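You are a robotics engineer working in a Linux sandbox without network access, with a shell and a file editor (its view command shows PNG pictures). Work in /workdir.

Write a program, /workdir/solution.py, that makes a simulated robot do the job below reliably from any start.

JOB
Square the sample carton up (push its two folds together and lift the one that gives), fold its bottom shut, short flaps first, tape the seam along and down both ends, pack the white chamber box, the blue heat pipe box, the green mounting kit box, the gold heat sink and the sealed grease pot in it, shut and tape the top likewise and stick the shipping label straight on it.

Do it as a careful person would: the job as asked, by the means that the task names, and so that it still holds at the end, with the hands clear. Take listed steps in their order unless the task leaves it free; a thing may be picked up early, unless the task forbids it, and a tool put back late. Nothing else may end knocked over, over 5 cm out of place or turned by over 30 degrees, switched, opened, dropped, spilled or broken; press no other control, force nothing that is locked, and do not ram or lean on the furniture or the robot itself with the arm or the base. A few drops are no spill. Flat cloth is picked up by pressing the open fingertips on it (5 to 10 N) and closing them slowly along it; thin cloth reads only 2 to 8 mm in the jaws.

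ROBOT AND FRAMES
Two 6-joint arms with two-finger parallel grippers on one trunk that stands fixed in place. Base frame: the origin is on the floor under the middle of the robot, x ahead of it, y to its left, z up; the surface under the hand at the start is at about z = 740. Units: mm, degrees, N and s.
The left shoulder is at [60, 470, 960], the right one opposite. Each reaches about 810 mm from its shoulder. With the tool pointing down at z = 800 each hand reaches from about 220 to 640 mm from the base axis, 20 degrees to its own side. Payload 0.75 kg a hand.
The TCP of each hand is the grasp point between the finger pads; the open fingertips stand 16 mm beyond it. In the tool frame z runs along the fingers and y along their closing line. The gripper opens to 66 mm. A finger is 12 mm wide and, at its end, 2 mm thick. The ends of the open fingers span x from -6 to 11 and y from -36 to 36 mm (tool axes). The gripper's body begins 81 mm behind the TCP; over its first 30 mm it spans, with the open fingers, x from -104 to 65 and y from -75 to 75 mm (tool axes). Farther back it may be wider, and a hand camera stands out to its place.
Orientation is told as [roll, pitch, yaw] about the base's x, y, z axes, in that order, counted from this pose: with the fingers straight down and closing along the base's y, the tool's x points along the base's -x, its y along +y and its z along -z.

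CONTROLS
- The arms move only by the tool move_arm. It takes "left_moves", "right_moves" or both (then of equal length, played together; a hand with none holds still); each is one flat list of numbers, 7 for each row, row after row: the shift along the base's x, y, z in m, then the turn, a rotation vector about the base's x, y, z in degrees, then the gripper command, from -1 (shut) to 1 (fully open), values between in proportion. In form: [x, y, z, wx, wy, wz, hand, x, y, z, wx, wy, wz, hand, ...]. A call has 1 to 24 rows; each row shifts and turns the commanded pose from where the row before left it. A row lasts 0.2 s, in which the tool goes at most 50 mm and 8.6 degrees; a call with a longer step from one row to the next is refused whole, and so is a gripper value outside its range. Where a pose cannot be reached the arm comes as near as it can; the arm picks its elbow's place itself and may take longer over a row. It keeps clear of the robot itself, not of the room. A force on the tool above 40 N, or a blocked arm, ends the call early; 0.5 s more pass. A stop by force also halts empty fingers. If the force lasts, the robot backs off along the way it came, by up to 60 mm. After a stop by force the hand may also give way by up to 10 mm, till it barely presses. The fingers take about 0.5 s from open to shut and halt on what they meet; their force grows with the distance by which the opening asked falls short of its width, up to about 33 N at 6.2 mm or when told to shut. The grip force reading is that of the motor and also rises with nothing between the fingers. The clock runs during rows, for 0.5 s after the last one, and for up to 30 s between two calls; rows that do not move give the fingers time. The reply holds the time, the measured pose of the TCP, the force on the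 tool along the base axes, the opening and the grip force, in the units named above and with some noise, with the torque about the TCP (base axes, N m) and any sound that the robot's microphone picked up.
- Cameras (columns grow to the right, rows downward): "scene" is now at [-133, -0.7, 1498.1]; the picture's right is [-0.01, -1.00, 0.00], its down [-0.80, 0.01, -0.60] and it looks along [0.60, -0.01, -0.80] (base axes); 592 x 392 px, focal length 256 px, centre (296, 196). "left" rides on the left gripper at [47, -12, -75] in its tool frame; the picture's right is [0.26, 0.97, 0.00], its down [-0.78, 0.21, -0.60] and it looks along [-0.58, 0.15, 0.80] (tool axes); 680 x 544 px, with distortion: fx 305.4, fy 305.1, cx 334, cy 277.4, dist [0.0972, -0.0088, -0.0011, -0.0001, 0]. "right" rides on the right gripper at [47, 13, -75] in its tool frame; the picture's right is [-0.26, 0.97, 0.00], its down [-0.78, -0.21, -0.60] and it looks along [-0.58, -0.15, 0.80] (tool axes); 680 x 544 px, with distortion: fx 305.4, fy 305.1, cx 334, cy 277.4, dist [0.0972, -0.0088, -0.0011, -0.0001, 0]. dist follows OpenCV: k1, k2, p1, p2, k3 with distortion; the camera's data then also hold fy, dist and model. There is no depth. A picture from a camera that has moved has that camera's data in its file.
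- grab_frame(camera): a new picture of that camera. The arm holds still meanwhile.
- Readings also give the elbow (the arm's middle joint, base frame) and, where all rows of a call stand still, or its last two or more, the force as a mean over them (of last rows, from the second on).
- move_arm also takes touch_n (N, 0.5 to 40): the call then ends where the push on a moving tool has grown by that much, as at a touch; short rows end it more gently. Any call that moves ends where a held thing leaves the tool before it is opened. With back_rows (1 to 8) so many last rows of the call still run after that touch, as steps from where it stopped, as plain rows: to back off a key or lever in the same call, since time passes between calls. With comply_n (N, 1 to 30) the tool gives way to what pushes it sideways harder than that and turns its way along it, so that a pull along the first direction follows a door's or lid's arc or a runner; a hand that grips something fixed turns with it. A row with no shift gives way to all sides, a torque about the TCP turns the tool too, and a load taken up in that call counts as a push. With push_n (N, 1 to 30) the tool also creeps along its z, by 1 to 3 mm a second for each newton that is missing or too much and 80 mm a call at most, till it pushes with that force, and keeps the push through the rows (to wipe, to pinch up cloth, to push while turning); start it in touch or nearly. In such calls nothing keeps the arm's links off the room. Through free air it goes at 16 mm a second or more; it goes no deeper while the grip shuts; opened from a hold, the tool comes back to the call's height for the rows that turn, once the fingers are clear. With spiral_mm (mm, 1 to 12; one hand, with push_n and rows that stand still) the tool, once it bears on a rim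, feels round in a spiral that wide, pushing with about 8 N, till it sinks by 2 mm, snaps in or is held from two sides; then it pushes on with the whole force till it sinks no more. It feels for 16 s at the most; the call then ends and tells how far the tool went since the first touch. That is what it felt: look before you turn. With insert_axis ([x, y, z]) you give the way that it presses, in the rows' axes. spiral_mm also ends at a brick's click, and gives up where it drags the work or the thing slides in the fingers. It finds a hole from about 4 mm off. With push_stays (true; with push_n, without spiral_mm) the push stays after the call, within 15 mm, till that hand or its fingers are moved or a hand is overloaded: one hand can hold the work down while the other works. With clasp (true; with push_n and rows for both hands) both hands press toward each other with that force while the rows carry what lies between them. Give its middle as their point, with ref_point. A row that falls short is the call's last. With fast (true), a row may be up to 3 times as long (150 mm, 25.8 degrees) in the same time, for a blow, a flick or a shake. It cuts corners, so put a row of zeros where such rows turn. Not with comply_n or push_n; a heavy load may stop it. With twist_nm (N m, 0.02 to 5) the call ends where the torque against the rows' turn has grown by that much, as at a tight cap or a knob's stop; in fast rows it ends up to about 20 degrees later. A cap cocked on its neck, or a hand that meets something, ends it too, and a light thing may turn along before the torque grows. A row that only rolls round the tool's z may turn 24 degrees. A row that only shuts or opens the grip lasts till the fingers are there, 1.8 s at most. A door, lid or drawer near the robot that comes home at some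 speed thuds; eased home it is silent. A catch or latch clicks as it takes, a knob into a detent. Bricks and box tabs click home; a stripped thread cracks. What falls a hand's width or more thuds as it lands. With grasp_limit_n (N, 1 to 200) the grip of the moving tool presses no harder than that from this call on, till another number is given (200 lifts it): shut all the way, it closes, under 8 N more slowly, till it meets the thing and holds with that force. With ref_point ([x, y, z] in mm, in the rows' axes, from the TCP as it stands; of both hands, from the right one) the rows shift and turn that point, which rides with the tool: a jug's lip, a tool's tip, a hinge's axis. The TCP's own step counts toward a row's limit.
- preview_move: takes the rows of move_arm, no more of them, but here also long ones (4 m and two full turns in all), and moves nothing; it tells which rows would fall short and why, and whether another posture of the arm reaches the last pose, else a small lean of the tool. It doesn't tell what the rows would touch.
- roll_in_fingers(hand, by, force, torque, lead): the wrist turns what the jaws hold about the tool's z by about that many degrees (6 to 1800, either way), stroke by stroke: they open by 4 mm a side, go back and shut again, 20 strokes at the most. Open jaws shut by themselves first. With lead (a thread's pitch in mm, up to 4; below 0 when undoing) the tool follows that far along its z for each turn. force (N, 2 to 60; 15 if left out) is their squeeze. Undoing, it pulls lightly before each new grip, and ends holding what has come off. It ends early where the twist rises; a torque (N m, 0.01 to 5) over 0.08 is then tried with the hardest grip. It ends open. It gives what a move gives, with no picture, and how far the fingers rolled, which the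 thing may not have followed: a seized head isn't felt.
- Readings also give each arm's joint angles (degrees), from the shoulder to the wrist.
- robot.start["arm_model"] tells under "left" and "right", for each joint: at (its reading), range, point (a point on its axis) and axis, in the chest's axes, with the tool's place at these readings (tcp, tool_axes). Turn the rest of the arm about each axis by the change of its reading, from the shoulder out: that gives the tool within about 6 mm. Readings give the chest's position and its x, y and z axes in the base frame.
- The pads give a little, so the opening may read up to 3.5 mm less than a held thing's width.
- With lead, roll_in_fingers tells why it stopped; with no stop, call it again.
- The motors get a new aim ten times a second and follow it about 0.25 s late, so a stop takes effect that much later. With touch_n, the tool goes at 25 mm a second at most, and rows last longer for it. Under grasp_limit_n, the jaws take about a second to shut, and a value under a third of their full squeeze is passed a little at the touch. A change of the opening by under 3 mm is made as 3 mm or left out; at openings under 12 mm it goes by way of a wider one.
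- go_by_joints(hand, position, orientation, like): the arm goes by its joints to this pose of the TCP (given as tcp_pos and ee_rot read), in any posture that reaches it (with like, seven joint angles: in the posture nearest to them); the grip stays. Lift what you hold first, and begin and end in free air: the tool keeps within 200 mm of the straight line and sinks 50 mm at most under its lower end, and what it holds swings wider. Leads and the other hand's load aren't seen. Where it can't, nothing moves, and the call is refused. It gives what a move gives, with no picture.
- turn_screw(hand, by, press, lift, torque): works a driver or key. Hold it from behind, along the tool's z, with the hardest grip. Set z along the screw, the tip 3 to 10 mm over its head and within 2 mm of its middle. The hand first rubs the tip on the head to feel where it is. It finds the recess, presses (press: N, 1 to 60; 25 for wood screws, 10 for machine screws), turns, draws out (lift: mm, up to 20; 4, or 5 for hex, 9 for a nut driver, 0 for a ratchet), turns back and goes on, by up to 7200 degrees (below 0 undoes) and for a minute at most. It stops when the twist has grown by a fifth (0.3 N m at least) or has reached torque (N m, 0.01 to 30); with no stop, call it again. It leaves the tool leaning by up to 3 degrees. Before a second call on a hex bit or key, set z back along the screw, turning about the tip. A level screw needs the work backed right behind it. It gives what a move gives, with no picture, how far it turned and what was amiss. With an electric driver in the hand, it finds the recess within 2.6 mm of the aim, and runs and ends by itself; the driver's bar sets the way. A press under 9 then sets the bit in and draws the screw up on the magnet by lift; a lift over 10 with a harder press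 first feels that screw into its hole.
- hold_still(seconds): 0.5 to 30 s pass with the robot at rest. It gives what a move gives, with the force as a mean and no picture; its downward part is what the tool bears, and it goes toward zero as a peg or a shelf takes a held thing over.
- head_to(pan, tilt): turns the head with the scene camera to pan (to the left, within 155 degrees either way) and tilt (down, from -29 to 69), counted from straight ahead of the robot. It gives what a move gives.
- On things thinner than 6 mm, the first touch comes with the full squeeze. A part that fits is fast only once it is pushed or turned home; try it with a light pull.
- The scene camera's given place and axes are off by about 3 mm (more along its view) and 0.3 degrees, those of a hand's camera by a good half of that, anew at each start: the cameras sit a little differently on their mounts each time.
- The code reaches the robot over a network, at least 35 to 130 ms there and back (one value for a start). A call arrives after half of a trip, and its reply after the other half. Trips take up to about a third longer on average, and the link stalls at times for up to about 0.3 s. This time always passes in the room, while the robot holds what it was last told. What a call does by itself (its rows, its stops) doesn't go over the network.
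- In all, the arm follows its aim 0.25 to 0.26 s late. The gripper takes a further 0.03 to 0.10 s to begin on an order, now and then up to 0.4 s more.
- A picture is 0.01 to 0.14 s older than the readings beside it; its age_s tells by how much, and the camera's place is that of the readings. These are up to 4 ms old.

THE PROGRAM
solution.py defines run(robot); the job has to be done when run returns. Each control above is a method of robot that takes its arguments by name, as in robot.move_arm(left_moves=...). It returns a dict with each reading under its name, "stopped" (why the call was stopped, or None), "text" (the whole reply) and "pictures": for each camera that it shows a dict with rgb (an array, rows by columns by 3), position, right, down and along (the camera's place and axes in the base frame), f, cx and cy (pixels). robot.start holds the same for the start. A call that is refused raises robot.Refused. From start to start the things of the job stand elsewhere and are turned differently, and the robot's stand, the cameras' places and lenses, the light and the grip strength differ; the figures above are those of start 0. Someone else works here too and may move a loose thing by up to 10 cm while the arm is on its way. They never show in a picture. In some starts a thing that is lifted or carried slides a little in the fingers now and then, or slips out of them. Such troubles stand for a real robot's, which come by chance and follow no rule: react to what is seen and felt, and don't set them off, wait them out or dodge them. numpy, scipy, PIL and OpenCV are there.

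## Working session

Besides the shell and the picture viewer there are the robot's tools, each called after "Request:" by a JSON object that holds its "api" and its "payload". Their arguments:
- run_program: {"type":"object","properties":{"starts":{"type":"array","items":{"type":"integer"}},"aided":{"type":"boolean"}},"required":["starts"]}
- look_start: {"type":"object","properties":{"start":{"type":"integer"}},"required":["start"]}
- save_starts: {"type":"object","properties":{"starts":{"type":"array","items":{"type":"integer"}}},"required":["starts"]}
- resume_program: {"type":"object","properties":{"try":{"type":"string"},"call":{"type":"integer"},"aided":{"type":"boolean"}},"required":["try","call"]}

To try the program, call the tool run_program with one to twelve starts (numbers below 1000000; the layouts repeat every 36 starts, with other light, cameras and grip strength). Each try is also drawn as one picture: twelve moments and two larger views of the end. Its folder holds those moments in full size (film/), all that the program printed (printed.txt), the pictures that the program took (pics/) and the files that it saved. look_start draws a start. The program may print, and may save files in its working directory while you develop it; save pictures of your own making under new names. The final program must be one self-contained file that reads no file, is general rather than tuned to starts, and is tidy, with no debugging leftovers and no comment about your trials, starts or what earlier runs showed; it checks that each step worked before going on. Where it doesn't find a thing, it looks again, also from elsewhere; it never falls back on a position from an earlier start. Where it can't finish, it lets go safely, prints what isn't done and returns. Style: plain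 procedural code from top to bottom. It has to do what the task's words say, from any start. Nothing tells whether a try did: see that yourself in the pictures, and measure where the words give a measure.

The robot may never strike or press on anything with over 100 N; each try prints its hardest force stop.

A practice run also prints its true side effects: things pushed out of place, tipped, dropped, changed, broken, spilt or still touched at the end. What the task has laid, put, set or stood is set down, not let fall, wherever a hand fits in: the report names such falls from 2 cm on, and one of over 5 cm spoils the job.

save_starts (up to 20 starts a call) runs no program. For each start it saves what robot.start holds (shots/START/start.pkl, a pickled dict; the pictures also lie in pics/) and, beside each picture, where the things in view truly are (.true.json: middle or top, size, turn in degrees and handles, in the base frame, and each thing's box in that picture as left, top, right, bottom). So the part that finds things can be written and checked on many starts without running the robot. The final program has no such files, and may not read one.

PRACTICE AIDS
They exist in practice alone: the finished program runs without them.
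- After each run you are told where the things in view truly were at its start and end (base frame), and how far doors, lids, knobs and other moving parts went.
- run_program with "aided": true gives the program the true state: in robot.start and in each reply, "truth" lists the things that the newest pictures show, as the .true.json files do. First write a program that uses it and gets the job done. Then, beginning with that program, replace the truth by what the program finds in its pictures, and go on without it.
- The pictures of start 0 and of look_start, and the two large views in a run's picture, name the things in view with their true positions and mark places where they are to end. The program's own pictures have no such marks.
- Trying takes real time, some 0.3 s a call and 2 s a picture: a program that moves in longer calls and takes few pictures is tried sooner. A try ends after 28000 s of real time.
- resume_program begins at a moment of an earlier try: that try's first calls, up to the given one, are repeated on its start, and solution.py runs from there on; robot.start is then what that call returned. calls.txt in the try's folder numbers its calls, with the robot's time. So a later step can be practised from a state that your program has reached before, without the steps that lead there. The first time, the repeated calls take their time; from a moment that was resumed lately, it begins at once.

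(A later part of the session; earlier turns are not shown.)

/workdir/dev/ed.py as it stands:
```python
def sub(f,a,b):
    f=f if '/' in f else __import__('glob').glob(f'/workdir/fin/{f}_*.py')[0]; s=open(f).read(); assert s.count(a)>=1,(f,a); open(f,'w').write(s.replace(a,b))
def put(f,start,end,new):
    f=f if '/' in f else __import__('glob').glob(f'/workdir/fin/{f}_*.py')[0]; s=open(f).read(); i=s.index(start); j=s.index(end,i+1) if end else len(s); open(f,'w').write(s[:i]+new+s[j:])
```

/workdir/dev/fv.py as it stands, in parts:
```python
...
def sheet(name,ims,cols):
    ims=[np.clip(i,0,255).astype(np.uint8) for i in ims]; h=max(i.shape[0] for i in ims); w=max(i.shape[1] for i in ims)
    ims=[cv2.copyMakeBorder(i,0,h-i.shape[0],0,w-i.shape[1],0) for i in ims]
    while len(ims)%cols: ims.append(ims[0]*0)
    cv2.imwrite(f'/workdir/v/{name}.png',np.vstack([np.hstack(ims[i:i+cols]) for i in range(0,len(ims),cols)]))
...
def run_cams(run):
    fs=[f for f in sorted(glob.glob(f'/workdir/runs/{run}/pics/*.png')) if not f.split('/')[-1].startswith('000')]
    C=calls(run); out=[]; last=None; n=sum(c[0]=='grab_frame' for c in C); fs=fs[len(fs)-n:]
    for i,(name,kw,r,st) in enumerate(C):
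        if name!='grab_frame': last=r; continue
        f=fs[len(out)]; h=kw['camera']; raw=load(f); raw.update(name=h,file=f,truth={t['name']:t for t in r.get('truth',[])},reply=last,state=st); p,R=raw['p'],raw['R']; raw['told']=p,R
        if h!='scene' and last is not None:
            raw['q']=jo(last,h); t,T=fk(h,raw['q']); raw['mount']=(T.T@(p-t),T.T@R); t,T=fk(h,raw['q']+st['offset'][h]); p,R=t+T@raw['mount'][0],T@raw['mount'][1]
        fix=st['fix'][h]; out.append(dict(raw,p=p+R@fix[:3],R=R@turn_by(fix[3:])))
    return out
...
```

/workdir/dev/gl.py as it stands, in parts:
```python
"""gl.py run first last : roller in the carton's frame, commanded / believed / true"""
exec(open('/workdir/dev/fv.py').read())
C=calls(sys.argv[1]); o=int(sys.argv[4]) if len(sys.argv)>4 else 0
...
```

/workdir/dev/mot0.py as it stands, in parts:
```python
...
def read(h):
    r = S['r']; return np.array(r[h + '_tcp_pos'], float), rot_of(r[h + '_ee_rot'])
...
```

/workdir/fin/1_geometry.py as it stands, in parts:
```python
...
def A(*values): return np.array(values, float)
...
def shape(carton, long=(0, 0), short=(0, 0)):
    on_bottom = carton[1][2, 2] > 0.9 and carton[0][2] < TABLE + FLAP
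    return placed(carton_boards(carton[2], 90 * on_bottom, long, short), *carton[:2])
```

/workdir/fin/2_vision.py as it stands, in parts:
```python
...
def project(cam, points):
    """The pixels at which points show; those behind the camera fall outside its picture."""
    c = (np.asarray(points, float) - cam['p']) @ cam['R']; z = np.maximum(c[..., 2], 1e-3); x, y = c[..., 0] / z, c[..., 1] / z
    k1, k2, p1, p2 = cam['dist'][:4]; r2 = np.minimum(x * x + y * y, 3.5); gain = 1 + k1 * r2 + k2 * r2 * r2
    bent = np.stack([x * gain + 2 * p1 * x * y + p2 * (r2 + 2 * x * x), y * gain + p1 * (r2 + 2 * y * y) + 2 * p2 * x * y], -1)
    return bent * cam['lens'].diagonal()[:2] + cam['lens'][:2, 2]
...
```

```bash
cd /workdir
python3 - <<'EOF'
exec(open('/workdir/dev/ed.py').read())
sub('/workdir/dev/fv.py',"(name,kw,r,st) in enumerate(C)","(name,kw,r,st,*_) in enumerate(C)")
EOF
cat > /tmp/v.py <<'EOF'
exec(open('/workdir/dev/fv.py').read())
ims=[]
for run,pt,k in (('027_start0',(644,155),None),('027_start8',(658,240),None),('027_start15',(671,47),None),('027_start13',(225,400),None)):
    cams=run_cams(run)[12:17]
    for c in cams:
        u=project(c,A(*pt,774)).astype(int); im=cv2.copyMakeBorder(c['rgb'][:,:,::-1],60,60,60,60,0); r=50 if c['name']!='scene' else 25
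        ok=0<=u[0]<c['rgb'].shape[1] and 0<=u[1]<c['rgb'].shape[0]
        ims.append(cv2.resize(im[u[1]+60-r:u[1]+60+r,u[0]+60-r:u[0]+60+r],(170,170)) if ok else np.zeros((170,170,3)))
sheet('a',ims,10)
EOF
python3 /tmp/v.py
```

```text
(no output)
```

View /workdir/v/a.png

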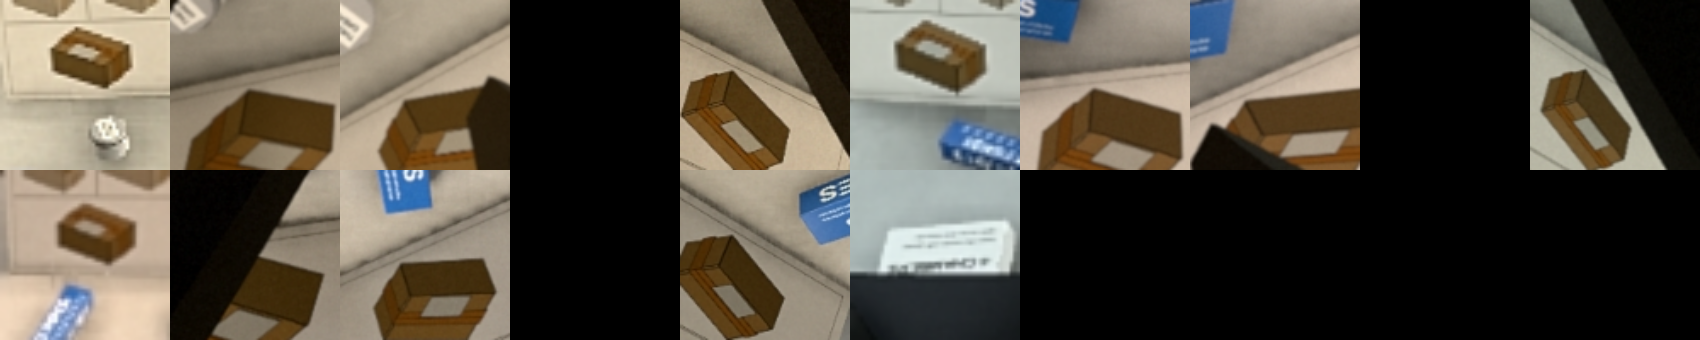

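```bash
cd /workdir; wc -l fin/*.py; cat fin/1_geometry.py fin/2_vision.py
```

```text
  104 fin/1_geometry.py
  229 fin/2_vision.py
  174 fin/3_motion.py
  104 fin/4_looking.py
  166 fin/5_carton.py
  135 fin/6_goods.py
   77 fin/7_tape.py
   53 fin/8_label.py
   39 fin/9_run.py
 1081 total
import re
import cv2
import numpy as np
from scipy.ndimage import map_coordinates
from scipy.optimize import least_squares
from scipy.spatial.transform import Rotation
HANDS = ('left', 'right')
SIDE = {'left': -1.0, 'right': 1.0}
DOWN = np.diag([-1.0, 1.0, -1.0])
UP = np.array([0.0, 0.0, 1.0])
LIMITS = np.array([[-175, 175], [-104, 70], [2, 178], [-175, 175], [-105, 126], [-175, 175]], float)
TABLE = 740.0
LONG, WIDE, CARD, FLAP = 240.0, 170.0, 3.9, 86.3
HALF = (50.7, 46.8, 50.7, 46.8)
TOP, END = HALF[0] + CARD / 2, (LONG + CARD) / 2
S = {}
class Trouble(Exception):
    """A step did not work."""
def need(condition, complaint):
    if not condition: raise Trouble(complaint)
def A(*values): return np.array(values, float)
def unit(v): return np.asarray(v, float) / np.linalg.norm(v)
def cos(degrees): return np.cos(np.radians(degrees))
def sin(degrees): return np.sin(np.radians(degrees))
def wrap(angle, period=360): return (angle + period / 2) % period - period / 2
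def Rx(a): return A((1, 0, 0), (0, cos(a), -sin(a)), (0, sin(a), cos(a)))
def Ry(a): return A((cos(a), 0, sin(a)), (0, 1, 0), (-sin(a), 0, cos(a)))
def Rz(a): return A((cos(a), -sin(a), 0), (sin(a), cos(a), 0), (0, 0, 1))
def turn_by(vector): return cv2.Rodrigues(np.radians(np.asarray(vector, float)))[0]
def turn_of(R): return np.degrees(Rotation.from_matrix(R).as_rotvec())
def yaw_of(R): return np.degrees(np.arctan2(R[1, 0], R[0, 0]))
def rot_of(rpy): return Rotation.from_euler('xyz', rpy, degrees=True).as_matrix() @ DOWN
def rpy_of(R): return Rotation.from_matrix(R @ DOWN).as_euler('xyz', degrees=True)
def frame(z, y=None, x=None):
    """The axes that have this z, and their y or x as near as can be to the given one."""
    z = unit(z)
    if y is None: y = np.cross(z, x)
    y = unit(y - z * (y @ z))
    return np.column_stack([np.cross(y, z), y, z])
def other(h): return HANDS[h == 'left']
def shoulder(h): return A(60, -470 * SIDE[h], 960)
def chain(h, q):
    """The tool's place and axes at joint angles q, and a point on each joint's axis with that axis."""
    R1 = Rz(q[0]); R2 = R1 @ Ry(q[1]); R3 = R2 @ Ry(q[2]); R4 = R3 @ Rz(q[3]); R5 = R4 @ Ry(q[4]); R6 = R5 @ Rz(q[5])
    base = shoulder(h); elbow = base + R2 @ A(59.55, 0, 300); wrist = elbow + 300 * R3[:, 2]
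    axes = A(R1[:, 2], R2[:, 1], R3[:, 1], R4[:, 2], R5[:, 1], R6[:, 2])
    return wrist + 199.7 * R6[:, 2], R6, A(base, base, elbow, elbow, wrist, wrist), axes
def fk(h, q): return chain(h, q)[:2]
def ik(h, pose, bend=1, margin=1.0):
    """Joint angles for a pose with the wrist bent the given way (1 or -1), or None."""
    p, R = pose[:2]; wrist = p - 199.7 * R[:, 2] - shoulder(h)
    upper, crook = np.hypot(59.55, 300), np.arctan2(59.55, 300)
    c = (wrist @ wrist - upper ** 2 - 300 ** 2) / (600 * upper)
    if abs(c) > 0.995: return None
    elbow = np.arccos(c)
    lift = np.arctan2(np.hypot(*wrist[:2]), wrist[2]) - np.arctan2(300 * np.sin(elbow), upper + 300 * c) - crook
    arm = np.degrees([np.arctan2(wrist[1], wrist[0]), lift, elbow + crook])
    M = (Rz(arm[0]) @ Ry(arm[1] + arm[2])).T @ R
    roll, spin = np.arctan2(bend * M[1, 2], bend * M[0, 2]), np.arctan2(bend * M[2, 1], -bend * M[2, 0])
    q = np.concatenate([arm, np.degrees([roll, bend * np.arccos(np.clip(M[2, 2], -1, 1)), spin])])
    return q if np.all(q > LIMITS[:, 0] + margin) and np.all(q < LIMITS[:, 1] - margin) else None
def block(low, high): return (A(*low) + A(*high)) / 2, np.eye(3), (A(*high) - A(*low)) / 2
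def placed(boxes, p, R): return [(p + R @ middle, R @ axes, half) for middle, axes, half in boxes]
def grown(boxes, by): return [(middle, axes, half + by) for middle, axes, half in boxes]
def corners(half, middle=(0, 0, 0)): return A(*middle) + np.array([(x, y, z) for x in (-1, 1) for y in (-1, 1) for z in (-1, 1)]) * half
def ring(x, y, z, radius): return np.array([(x + radius * cos(t), y + radius * sin(t), z) for t in range(0, 360, 15)])
def box_gap(points, boxes):
    """How far each point lies outside the nearest box. A box is (middle, axes, half sizes)."""
    middle, axes, half = (np.array(v) for v in zip(*boxes))
    d = np.abs((points.reshape(1, -1, 3) - middle[:, None]) @ axes) - half[:, None]
    return (np.linalg.norm(np.maximum(d, 0), axis=-1) + np.minimum(d.max(-1), 0)).min(0).reshape(points.shape[:-1])
def first_hit(boxes, origin, ways):
    """How many lengths each ray goes till it meets a box."""
    middle, axes, half = (np.array(v) for v in zip(*boxes))
    start = np.einsum('bij,bi->bj', axes, origin - middle)[:, None]; way = ways @ axes; way[np.abs(way) < 1e-9] = 1e-9
    one, two = (-half[:, None] - start) / way, (half[:, None] - start) / way
    enter, leave = np.minimum(one, two).max(2), np.maximum(one, two).min(2)
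    return np.where((enter <= leave) & (enter > 0), enter, np.inf).min(0)
def carton_boards(angle, lower=0, long=(0, 0), short=(0, 0)):
    """Walls and flaps as boxes, with x along the first long wall and z along the tube.

    angle is that between the walls; lower, long and short tell how far the flaps at -z and at +z are folded in.
    """
    u = A(cos(angle), sin(angle), 0); x = A(1, 0, 0); lift = A(0, CARD * max(0.0, u[0]) / 2, 0); boards = []
    walls = ((x, -u * WIDE / 2 - lift, LONG, long[0]), (u, x * LONG / 2 - lift, WIDE, short[0]), (-x, u * WIDE / 2 + lift, LONG, long[1]), (-u, -x * LONG / 2 + lift, WIDE, short[1]))
    for (along, middle, length, upper), half in zip(walls, HALF):
        inward = np.cross(UP, along)
        boards.append((middle, np.column_stack([along, inward, UP]), A(length / 2 + CARD / 2 * (angle > 30), CARD / 2, half)))
        for end, fold in ((-UP, lower), (UP, upper)):
            out = end * cos(fold) + inward * sin(fold)
            boards.append((middle + end * half + out * FLAP / 2, np.column_stack([along, np.cross(out, along), out]), A(length / 2 - CARD, CARD / 2, FLAP / 2)))
    return boards
def lying(x, y, yaw, angle=2):
    """A carton is (middle, axes, angle between its walls). This one lies on a long wall, its bottom towards the robot."""
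    return A(x, y, TABLE + CARD / 2 * (1 + max(0, cos(angle))) + WIDE / 2 * sin(angle)), Rz(yaw) @ Rx(90), angle
def standing(x, y, yaw, angle=90, up=0):
    """The carton on the edges of its top flaps."""
    return A(x, y, TABLE + FLAP + HALF[0] + up), Rz(yaw), angle
def upright(x, y, yaw, angle=90):
    """The carton on its taped bottom."""
    return A(x, y, TABLE + TOP), Rz(yaw), angle
def shape(carton, long=(0, 0), short=(0, 0)):
    on_bottom = carton[1][2, 2] > 0.9 and carton[0][2] < TABLE + FLAP
    return placed(carton_boards(carton[2], 90 * on_bottom, long, short), *carton[:2])
SIZES = {'white': A(100, 56, 28), 'gold': A(70, 50, 30), 'green': A(70, 45, 30), 'pot': A(43, 43, 34), 'blue': A(170, 34, 26)}
AREA = (190, 770, -640, 620)
def camera_of(picture):
    """A camera's place and lens, with its picture and maps of how light and how brown it is."""
    u, _, v = np.linalg.svd(np.column_stack([picture['right'], picture['down'], picture['along']]).astype(float))
    rgb = np.asarray(picture['rgb'], np.float32); soft = cv2.GaussianBlur(rgb, (0, 0), 0.7); red, blue, light = soft[..., 0], soft[..., 2], soft.max(2)
    grey = (light > 90) & (light < 248) & (red < 1.45 * blue) & (blue < 1.3 * red)
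    warm = red - blue * (np.median(red[grey] / blue[grey]) if grey.sum() > 100 else 1.1)
    lens = A((picture['f'], 0, picture['cx']), (0, picture.get('fy', picture['f']), picture['cy']), (0, 0, 1))
    return dict(p=A(*picture['position']), R=u @ v, lens=lens, dist=A(*picture.get('dist', [0] * 5)), rgb=rgb, warm=warm, share=warm / (red + 12), light=light, dark=0.3 * np.percentile(light, 90), blind=[])
def project(cam, points):
    """The pixels at which points show; those behind the camera fall outside its picture."""
    c = (np.asarray(points, float) - cam['p']) @ cam['R']; z = np.maximum(c[..., 2], 1e-3); x, y = c[..., 0] / z, c[..., 1] / z
    k1, k2, p1, p2 = cam['dist'][:4]; r2 = np.minimum(x * x + y * y, 3.5); gain = 1 + k1 * r2 + k2 * r2 * r2
    bent = np.stack([x * gain + 2 * p1 * x * y + p2 * (r2 + 2 * x * x), y * gain + p1 * (r2 + 2 * y * y) + 2 * p2 * x * y], -1)
    return bent * cam['lens'].diagonal()[:2] + cam['lens'][:2, 2]
def rays(cam, pixels):
    flat = cv2.undistortPoints(np.asarray(pixels, float).reshape(-1, 1, 2), cam['lens'], cam['dist']).reshape(-1, 2)
    ways = np.column_stack([flat, np.ones(len(flat))]) @ cam['R'].T
    return ways / np.linalg.norm(ways, axis=1, keepdims=True)
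def sample(image, pixels):
    pixels = np.clip(pixels, -9, 9999).astype(np.float32)
    return cv2.remap(image, pixels[..., 0], pixels[..., 1], cv2.INTER_LINEAR)
def level_grid(z, box, cell):
    X, Y = np.meshgrid(np.arange(box[0], box[1], cell), np.arange(box[2], box[3], cell), indexing='ij')
    return np.stack([X, Y, np.full(X.shape, float(z))], -1)
def top_view(cam, image, z, box, cell):
    """The picture laid on the level plane at height z; rows run along x and columns along y."""
    return sample(image, project(cam, level_grid(z, box, cell)))
def balanced(cam):
    """The picture with the bare table's colour as (1, 1, 1)."""
    if 'even' not in cam:
        seen = top_view(cam, cam['rgb'], TABLE, (230, 680, -560, 440), 6).reshape(-1, 3); light = seen.max(1)
        bare = seen[(light > cam['dark']) & (light < 1.7 * seen.min(1))]
        cam['even'] = (cam['rgb'] + 0.5) / (np.median(bare, 0) if len(bare) > 20 else np.float32(150))
    return cam['even']
def edge_marks(boards, gap):
    """Points along the boards' edges: board, axis of the edge, and place in shares of the half sizes."""
    marks = []
    for i, (_, _, half) in enumerate(boards):
        for k in np.flatnonzero(half > 5):
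            n = max(2, int(2 * half[k] / gap))
            marks += [(i, k, *np.roll([(j + 0.5) / n * 2 - 1, a, b], k)) for a in (-1, 1) for b in (-1, 1) for j in range(n)]
    return np.array(marks)
def mark_points(boards, marks):
    middle, axes, half = (np.array(v) for v in zip(*boards)); i = marks[:, 0].astype(int)
    return middle[i] + np.einsum('nij,nj->ni', axes[i], half[i] * marks[:, 2:]), axes[i, :, marks[:, 1].astype(int)]
def outline(cam, boards, marks):
    """The marks that lie on the boards' outline in this picture, their pixels and the outward directions there."""
    points, along = mark_points(boards, marks); sight = points - cam['p']; far = np.linalg.norm(sight, axis=1); pixels = project(cam, points)
    keep = np.all((pixels > 3) & (pixels < A(*cam['light'].shape[::-1]) - 4), axis=1) & (sight @ cam['R'][:, 2] > 0.45 * far)
    points, along, sight, far, pixels, marks = (v[keep] for v in (points, along, sight, far, pixels, marks))
    out = np.cross(sight / far[:, None], along); size = np.linalg.norm(out, axis=1); out /= np.maximum(size, 1e-6)[:, None]
    hit = [np.isfinite(first_hit(boards, cam['p'], sight + out * by)) for by in (0.25, -0.25, 6, -6)]
    out *= np.where(hit[0], -1, 1)[:, None]
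    keep = (hit[0] != hit[1]) & np.where(hit[0], ~hit[3], ~hit[2]) & (size > 0.25)
    normal = (project(cam, points + along) - pixels)[:, ::-1] * A(1, -1); normal /= np.linalg.norm(normal, axis=1, keepdims=True) + 1e-9
    normal *= np.sign(((project(cam, points + out) - pixels) * normal).sum(1))[:, None]
    return marks[keep], pixels[keep], normal[keep]
def card_edges(cam, pixels, normal, reach):
    """Whether brown card ends within reach of each pixel, along its normal, and how far off."""
    steps = np.arange(-reach - 4, reach + 4.1, 0.5); at = pixels[:, None] + normal[:, None] * steps[:, None]
    warm, share, light = (map_coordinates(cam[k], [at[..., 1], at[..., 0]], order=1, cval=0) for k in ('warm', 'share', 'light'))
    i = np.arange(8, len(steps) - 8)
    inside = (share[:, i - 5] > 0.22) & (share[:, i - 8] > 0.22) & (warm[:, i - 5] > 12)
    outside = (share[:, i + 7] < np.minimum(0.25, 0.6 * share[:, i - 6])) & (light[:, i + 7] > cam['dark'])
    a, b, c = (warm[:, i + j - 2] - warm[:, i + j + 2] for j in (-1, 0, 1))
    score = np.where(inside & outside & (b >= a) & (b >= c), b * (1 - 0.3 * np.abs(steps[i]) / reach), 0)
    best = np.arange(len(pixels)), score.argmax(1)
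    return score[best] > 4, steps[i][best[1]] + 0.25 * (a - c)[best] / np.minimum((a - 2 * b + c)[best], -1e-6)
def fit_outline(scene, guess, spread, reaches, gap=14):
    """Fits x so that the outline of scene(x) = (cameras, boards) lies on the card's edge. Also tells what share of it does."""
    x = A(*guess); spread = A(*spread); marks = edge_marks(scene(x)[1], gap)
    def miss(x):
        cams, boards = scene(x)
        return np.concatenate([((project(cam, mark_points(boards, m)[0]) - at) * normal).sum(1) for cam, (m, at, normal) in zip(cams, found)])
    for reach in reaches:
        cams, boards = scene(x); found = []; shown = 0
        for cam in cams:
            m, pixels, normal = outline(cam, boards, marks)
            good, off = card_edges(cam, pixels, normal, reach) if len(m) else (np.zeros(0, bool), np.zeros(0))
            found.append((m[good], (pixels + normal * off[:, None])[good], normal[good]))
            shown += (map_coordinates(cam['light'], (pixels + 3.5 * normal).T[::-1], order=1) > cam['dark']).sum()
        error = miss(x)
        if len(error) < 12: return x, 0.0
        J = np.column_stack([(miss(x + d) - error) / 0.01 for d in np.diag(spread) * 0.01]); step = np.zeros(len(x)); soft = max(0.6, reach / 4)
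        for _ in range(6):
            weight = 1 / (1 + ((error + J @ step) / soft) ** 2) / (2 * soft) ** 2
            step = np.linalg.solve(J.T @ (J * weight[:, None]) + np.eye(len(x)), -J.T @ (weight * error) - (x - guess) / spread)
        x = x + step * spread
    return x, (np.abs(miss(x)) < 1.5).sum() / max(shown, 20)
def search_outline(cam, boards, shifts):
    """The shift that lays the boards' outline best round brown card: score, x, y."""
    marks, _, normal = outline(cam, boards, edge_marks(boards, 14)); pixels = project(cam, shifts[:, None] + mark_points(boards, marks)[0])
    card = np.where(cam['light'] < cam['dark'], 0.5, cam['share'] > 0.22).astype(np.float32)
    score = sum(np.sign(-by) * sample(card, pixels + by * normal) for by in (-5, -2, 2, 5)).mean(1) / 2 - np.linalg.norm(shifts, axis=1) / 2500
    return score.max(), *shifts[score.argmax(), :2]
def find_flat(cam):
    """Where the flat carton lies, as (x, y, yaw), or None."""
    card = np.where(cam['light'] < cam['dark'], 0, np.where((cam['share'] > 0.25) & (cam['share'] < 0.68), 1, -1)).astype(np.float32)
    box, cell = (-20, 800, -560, 400), 5; seen = top_view(cam, card, TABLE + 12, box, cell); best = (2200, None)
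    u, v = (np.indices((113, 113)) - 56) * cell
    for yaw in range(-140, -39, 3):
        along, across = np.abs(u * cos(yaw) + v * sin(yaw)), np.abs(v * cos(yaw) - u * sin(yaw))
        mask = 2 * ((along < 205) & (across < 137)) - 1 * ((along < 225) & (across < 157))
        score = cv2.filter2D(seen, -1, mask.astype(np.float32), borderType=cv2.BORDER_CONSTANT); i, j = np.unravel_index(score.argmax(), score.shape)
        if score[i, j] > best[0]: best = score[i, j], A(box[0] + i * cell, box[2] + j * cell, yaw)
    if best[1] is None: return None
    place, share = fit_outline(lambda x: ([cam], shape(lying(*x))), best[1], [20, 20, 5], [6, 4, 3])
    return place if share > 0.3 else None
def find_carton(cam, posture, near, angles, long, short):
    """Fits x, y, yaw, the walls' angle and the long flaps' folds, close to near. Also tells how well that fits."""
    shifts = level_grid(0, (-132, 133, -132, 133), 6).reshape(-1, 3); tried = []
    for angle in angles:
        for turn in range(-30, 31, 5):
            score, x, y = search_outline(cam, shape(posture(near[0], near[1], near[2] + turn, angle), (long, long), (short, short)), shifts)
            tried.append((score - abs(turn) / 600, near[0] + x, near[1] + y, near[2] + turn, angle, long, long))
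    spread = [10, 10, 4, 12 if posture is lying else 2] + [12 if long % 90 else 4] * 2
    return fit_outline(lambda x: ([cam], shape(posture(*x[:4]), x[4:], (short, short))), A(*max(tried)[1:]), spread, [6, 4, 3, 2], gap=9)
def find_leaflet(cam):
    """The leaning instruction board, told by its nine drawings of the carton: a list with its box, or an empty one."""
    drawings = A((153, 220), (51, 225), (-52, 229), (-151, 231), (153, 135), (52, 139), (-49, 129), (101, 50), (-100, 49))
    spots = np.vstack([middle + ring(0, 0, 0, 1)[::2, :2] * size for size in (A(14, 12), A(24, 20), A(52, 44)) for middle in drawings])
    weight = np.repeat(A(1.5, 1.5, -3), len(spots) // 3) / len(spots); even = balanced(cam)
    brown = np.clip((even[..., 0] - even[..., 2]) / (even[..., 0] + 0.1) / 0.2, 0, 1); feet = level_grid(TABLE, (560, 880, -240, 280), 6).reshape(-1, 3); best = (0.3, [])
    for yaw in range(-12, 13, 3):
        R = Rz(yaw) @ Ry(29); score = sample(brown, project(cam, feet[:, None] + spots @ R[:, 1:].T)) @ weight
        if score.max() > best[0]: best = score.max(), [(feet[score.argmax()] + 150 * R[:, 2], R, A(6, 214, 154))]
    return best[1]
def find_table(cam):
    """The x of the table's near edge, as far as it can be seen, and the y of its left edge."""
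    light = np.log(cam['light'] + 20)
    rise = np.median(np.diff(top_view(cam, light, TABLE, (190, 310, -600, 420), 4), axis=0), axis=1)
    drop = -np.median(np.diff(top_view(cam, light, TABLE, (290, 560, 340, 760), 4), axis=1), axis=0)
    near = np.flatnonzero(np.convolve(rise, np.ones(3), 'same') > 0.2)
    return 190.0 + 4 * near.max(initial=0), 342.0 + 4 * np.convolve(drop, np.ones(3), 'same').argmax()
def solid(name, x, y, yaw):
    """The box that a thing on the table fills; the label's is that of its feeder."""
    R = Rz(yaw)
    if name == 'gun': return A(x, y, TABLE + 29), R, A(154, 62, 29)
    if name == 'label': return A(x, y, TABLE + 38) + R @ A(0, 26, 0), R, A(60, 59, 38)
    return A(x, y, TABLE + SIZES[name][2] / 2), R, SIZES[name] / 2
def looks_of(name):
    """The height at which a thing is matched, and its convex parts that stand out: colour, points from there, weight."""
    if name == 'label': return 75, [('light', corners(A(38, 57, 0)), 1), ('shade', corners(A(60, 59, 37), (0, 26, -38)), 0.4)]
    if name == 'stuck label': return 0, [('bright', corners(A(38, 57, 0)), 1)]
    if name == 'gun':
        roll = np.vstack([ring(33, 8, z, 54) for z in (-23, 25)])
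        return 29, [('red', corners(A(64, 9.5, 14), (-89, -17, 0)), 1), ('red', ring(33, 8, 27, 35), 0.6), ('warm', roll, 0.5)]
    size = SIZES[name]
    if name == 'pot': return size[2], [('bright', corners(A(15.5, 9.5, 0)), 1), ('rim', ring(0, 0, 0, 21.5), 0.5)]
    if name == 'white': return size[2], [('bright', corners(size * A(0.5, 0.5, 0)), 1)]
    return size[2], [(name, corners(size / 2, (0, 0, -size[2] / 2)), 1)]
def evidence(view, colour, cell, blur):
    """A map whose sum over a shape is the length of the shape's outline that bounds a patch of that colour."""
    r, g, b = view.transpose(2, 0, 1); light = view.max(2); square = np.ones((2 * int(1 + blur / cell) + 1,) * 2)
    shares = {'blue': b - np.maximum(r, g), 'green': g - np.maximum(r, b), 'gold': np.minimum(r, 1.5 * g) - 1.6 * b, 'red': r - 1.25 * np.maximum(g, b), 'warm': r - 1.2 * b}
    if colour in shares:
        field, soft, least = np.clip(shares[colour] / (light + 0.1) / 0.25, 0, 1), 0.25, 0.1
        if colour in SIZES: field = cv2.morphologyEx(field, cv2.MORPH_CLOSE, np.ones((2 * int(4 / cell) + 1,) * 2))
    elif colour in ('bright', 'rim'): field, soft, least = np.log(view.min(2) + 0.08), 0.05, 0.2
    else: field, soft, least = np.log(view.min(2) + 0.5) * (1 if colour == 'light' else -1), 0.12, 0
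    known = cv2.erode((cv2.medianBlur(light, 3) > least).astype(np.uint8), square)
    slope = np.array(np.gradient(cv2.GaussianBlur(field, (0, 0), blur / cell))) * 2.5 * blur / cell
    slope *= known / np.sqrt((slope ** 2).sum(0) + soft ** 2)
    return np.hypot(*slope) if colour == 'rim' else -np.gradient(slope[0], axis=0) - np.gradient(slope[1], axis=1)
def scores(cam, name, box, cell, yaws, hide, floor):
    """What share of a thing's outline one picture shows, for each yaw and each place in the box."""
    height, parts = looks_of(name); z = floor + height; eye = cam['p'] - A(box[0] + box[1], box[2] + box[3], 2 * z) / 2
    def seen(points, yaw): return (eye + (points @ Rz(yaw).T - eye) * eye[2] / (eye[2] - points[:, 2:]))[:, :2]
    if eye[2] < 45: return 0
    n = int((max(np.abs(seen(points, yaw)).max() for _, points, _ in parts for yaw in yaws) + 14) / cell)
    size = level_grid(z, box, cell).shape; wide = (box[0] - n * cell, box[0] + (size[0] + n - 0.5) * cell, box[2] - n * cell, box[2] + (size[1] + n - 0.5) * cell)
    view = top_view(cam, balanced(cam), z, wide, cell); coarse = level_grid(z, wide, 3 * cell)
    hidden = (first_hit([*hide, *cam['blind']], cam['p'], coarse.reshape(-1, 3) - cam['p']) < 1).reshape(coarse.shape[:2])
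    view[np.kron(hidden, np.ones((3, 3), bool))[:len(view), :view.shape[1]]] = 0
    if not view.any(): return 0
    blur = max(cell, 0.55 * np.linalg.norm(eye) / cam['lens'][0, 0], 1.2)
    maps = {colour: evidence(view, colour, cell, blur).astype(np.float32) for colour, _, _ in parts}; result = []
    for yaw in yaws:
        score = total = 0
        for colour, points, weight in parts:
            hull = cv2.convexHull((seen(points, yaw)[:, ::-1] / cell + n).astype(np.float32)); length = cv2.arcLength(hull, True)
            fine = np.zeros((4 * (2 * n + 1),) * 2, np.float32); hull = np.round((hull * 4 + 1.5) * 16).astype(np.int32)
            if colour == 'rim': cv2.polylines(fine, [hull], True, 1, shift=4); fine *= 16 * length / fine.sum()
            else: cv2.fillConvexPoly(fine, hull, 1, shift=4)
            mask = cv2.resize(fine, (2 * n + 1,) * 2, interpolation=cv2.INTER_AREA)
            score = score + weight * cv2.matchTemplate(maps[colour], mask, cv2.TM_CCORR); total += weight * length
        result.append(score / total)
    return np.array(result)
def locate(cams, name, hide, near=None, by=45, floor=TABLE):
    """(x, y, yaw) of a thing, anywhere on the table or close to near, and how much of it the pictures show together."""
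    yaws = {'gun': np.arange(0, 360, 8), 'label': np.arange(-200, -9, 8), 'blue': np.arange(0, 180, 8)}.get(name, np.arange(0, 180, 12))
    box = AREA if near is None else (near[0] - by, near[0] + by, near[1] - by, near[1] + by)
    for cell, by in ((3 if name in ('pot', 'white') else 4, 20), (2, 5), (1, 0)):
        score = np.zeros((1, 1, 1)) + sum(np.maximum(scores(cam, name, box, cell, yaws, hide, floor) - 0.2, 0) for cam in cams) / 0.8
        k, i, j = np.unravel_index(score.argmax(), score.shape); x, y, yaw = box[0] + i * cell, box[2] + j * cell, yaws[k]
        box = (x - by, x + by + 0.5, y - by, y + by + 0.5)
        if cell == 2: yaws = yaw + np.arange(-7, 8)
        elif name not in SIZES: yaws = yaw + np.arange(-12, 13, 3)
    return A(x, y, yaw), float(score.max())
def gun_in_tool(x):
    """The gun's middle and axes in the tool's frame, from the gripped point's x and z and the gun's pitch and twist."""
    R = Rx(180) @ Ry(x[2]) @ Rz(x[3])
    return -R @ A(x[0], -17, x[1]), R
def find_held_gun(cam, guess):
    """Fits gun_in_tool so that handle and roll fill their red and orange in the hand's picture. Also tells the mean miss."""
    r, g, b = cv2.GaussianBlur(cam['rgb'], (0, 0), 1.5).transpose(2, 0, 1); rows, columns = np.indices(r.shape)
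    tail = (rows > 350) & (columns > 290) & (columns < 450); head = (rows < 340) & (columns < 400)
    def patch(mask):
        if not mask.any(): return mask
        _, labels, stats, _ = cv2.connectedComponentsWithStats(cv2.morphologyEx((mask & (r > 0.55 * np.median(r[mask]))).astype(np.uint8), cv2.MORPH_OPEN, np.ones((9, 9))))
        return labels == 1 + np.append(stats[1:, cv2.CC_STAT_AREA], 0).argmax()
    def border(mask, beside): return mask & (cv2.dilate(beside.astype(np.uint8), np.ones((7, 7))) > 0) & (rows % 3 == 0) & (columns % 3 == 0)
    red, orange = patch(tail & (r > 2.2 * np.maximum(g, b) + 12)), patch(head & (r > 3 * b + 15) & (g > 0.42 * r))
    groups = (border(red, ~red), border(orange, ~orange), border(~red & (rows > 400), red) | border(~orange & (rows > 170), orange))
    if min(mask.sum() for mask in groups) < 10: return A(*guess), 99.0
    eye, axes = cam['mount']; depths = np.geomspace(25, 260, 110)[:, None, None]
    samples = [eye + depths * rays(dict(cam, R=axes), np.argwhere(mask)[:, ::-1]) for mask in groups]
    def gaps(points, x):
        middle, R = gun_in_tool(x); p = (points - middle) @ R
        handle = box_gap(p, [(A(-89.5, -17, 0), np.eye(3), A(60.5, 6.5, 12))]) - 4
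        roll = np.maximum(np.hypot(p[..., 0] - 33, p[..., 1] - 8) - 54, np.abs(p[..., 2] - 1) - 24)
        return handle.min(0), roll.min(0)
    def miss(x):
        wrong = np.concatenate([gaps(samples[0], x)[0], gaps(samples[1], x)[1], -np.minimum(*gaps(samples[2], x))])
        return np.concatenate([np.maximum(wrong + 0.3, 0), (x - guess) / A(6, 0.7, 6, 1)])
    fit = least_squares(miss, guess, loss='soft_l1', f_scale=0.5, max_nfev=30)
    return fit.x, float(np.minimum(fit.fun[:-4], 5).mean())
```

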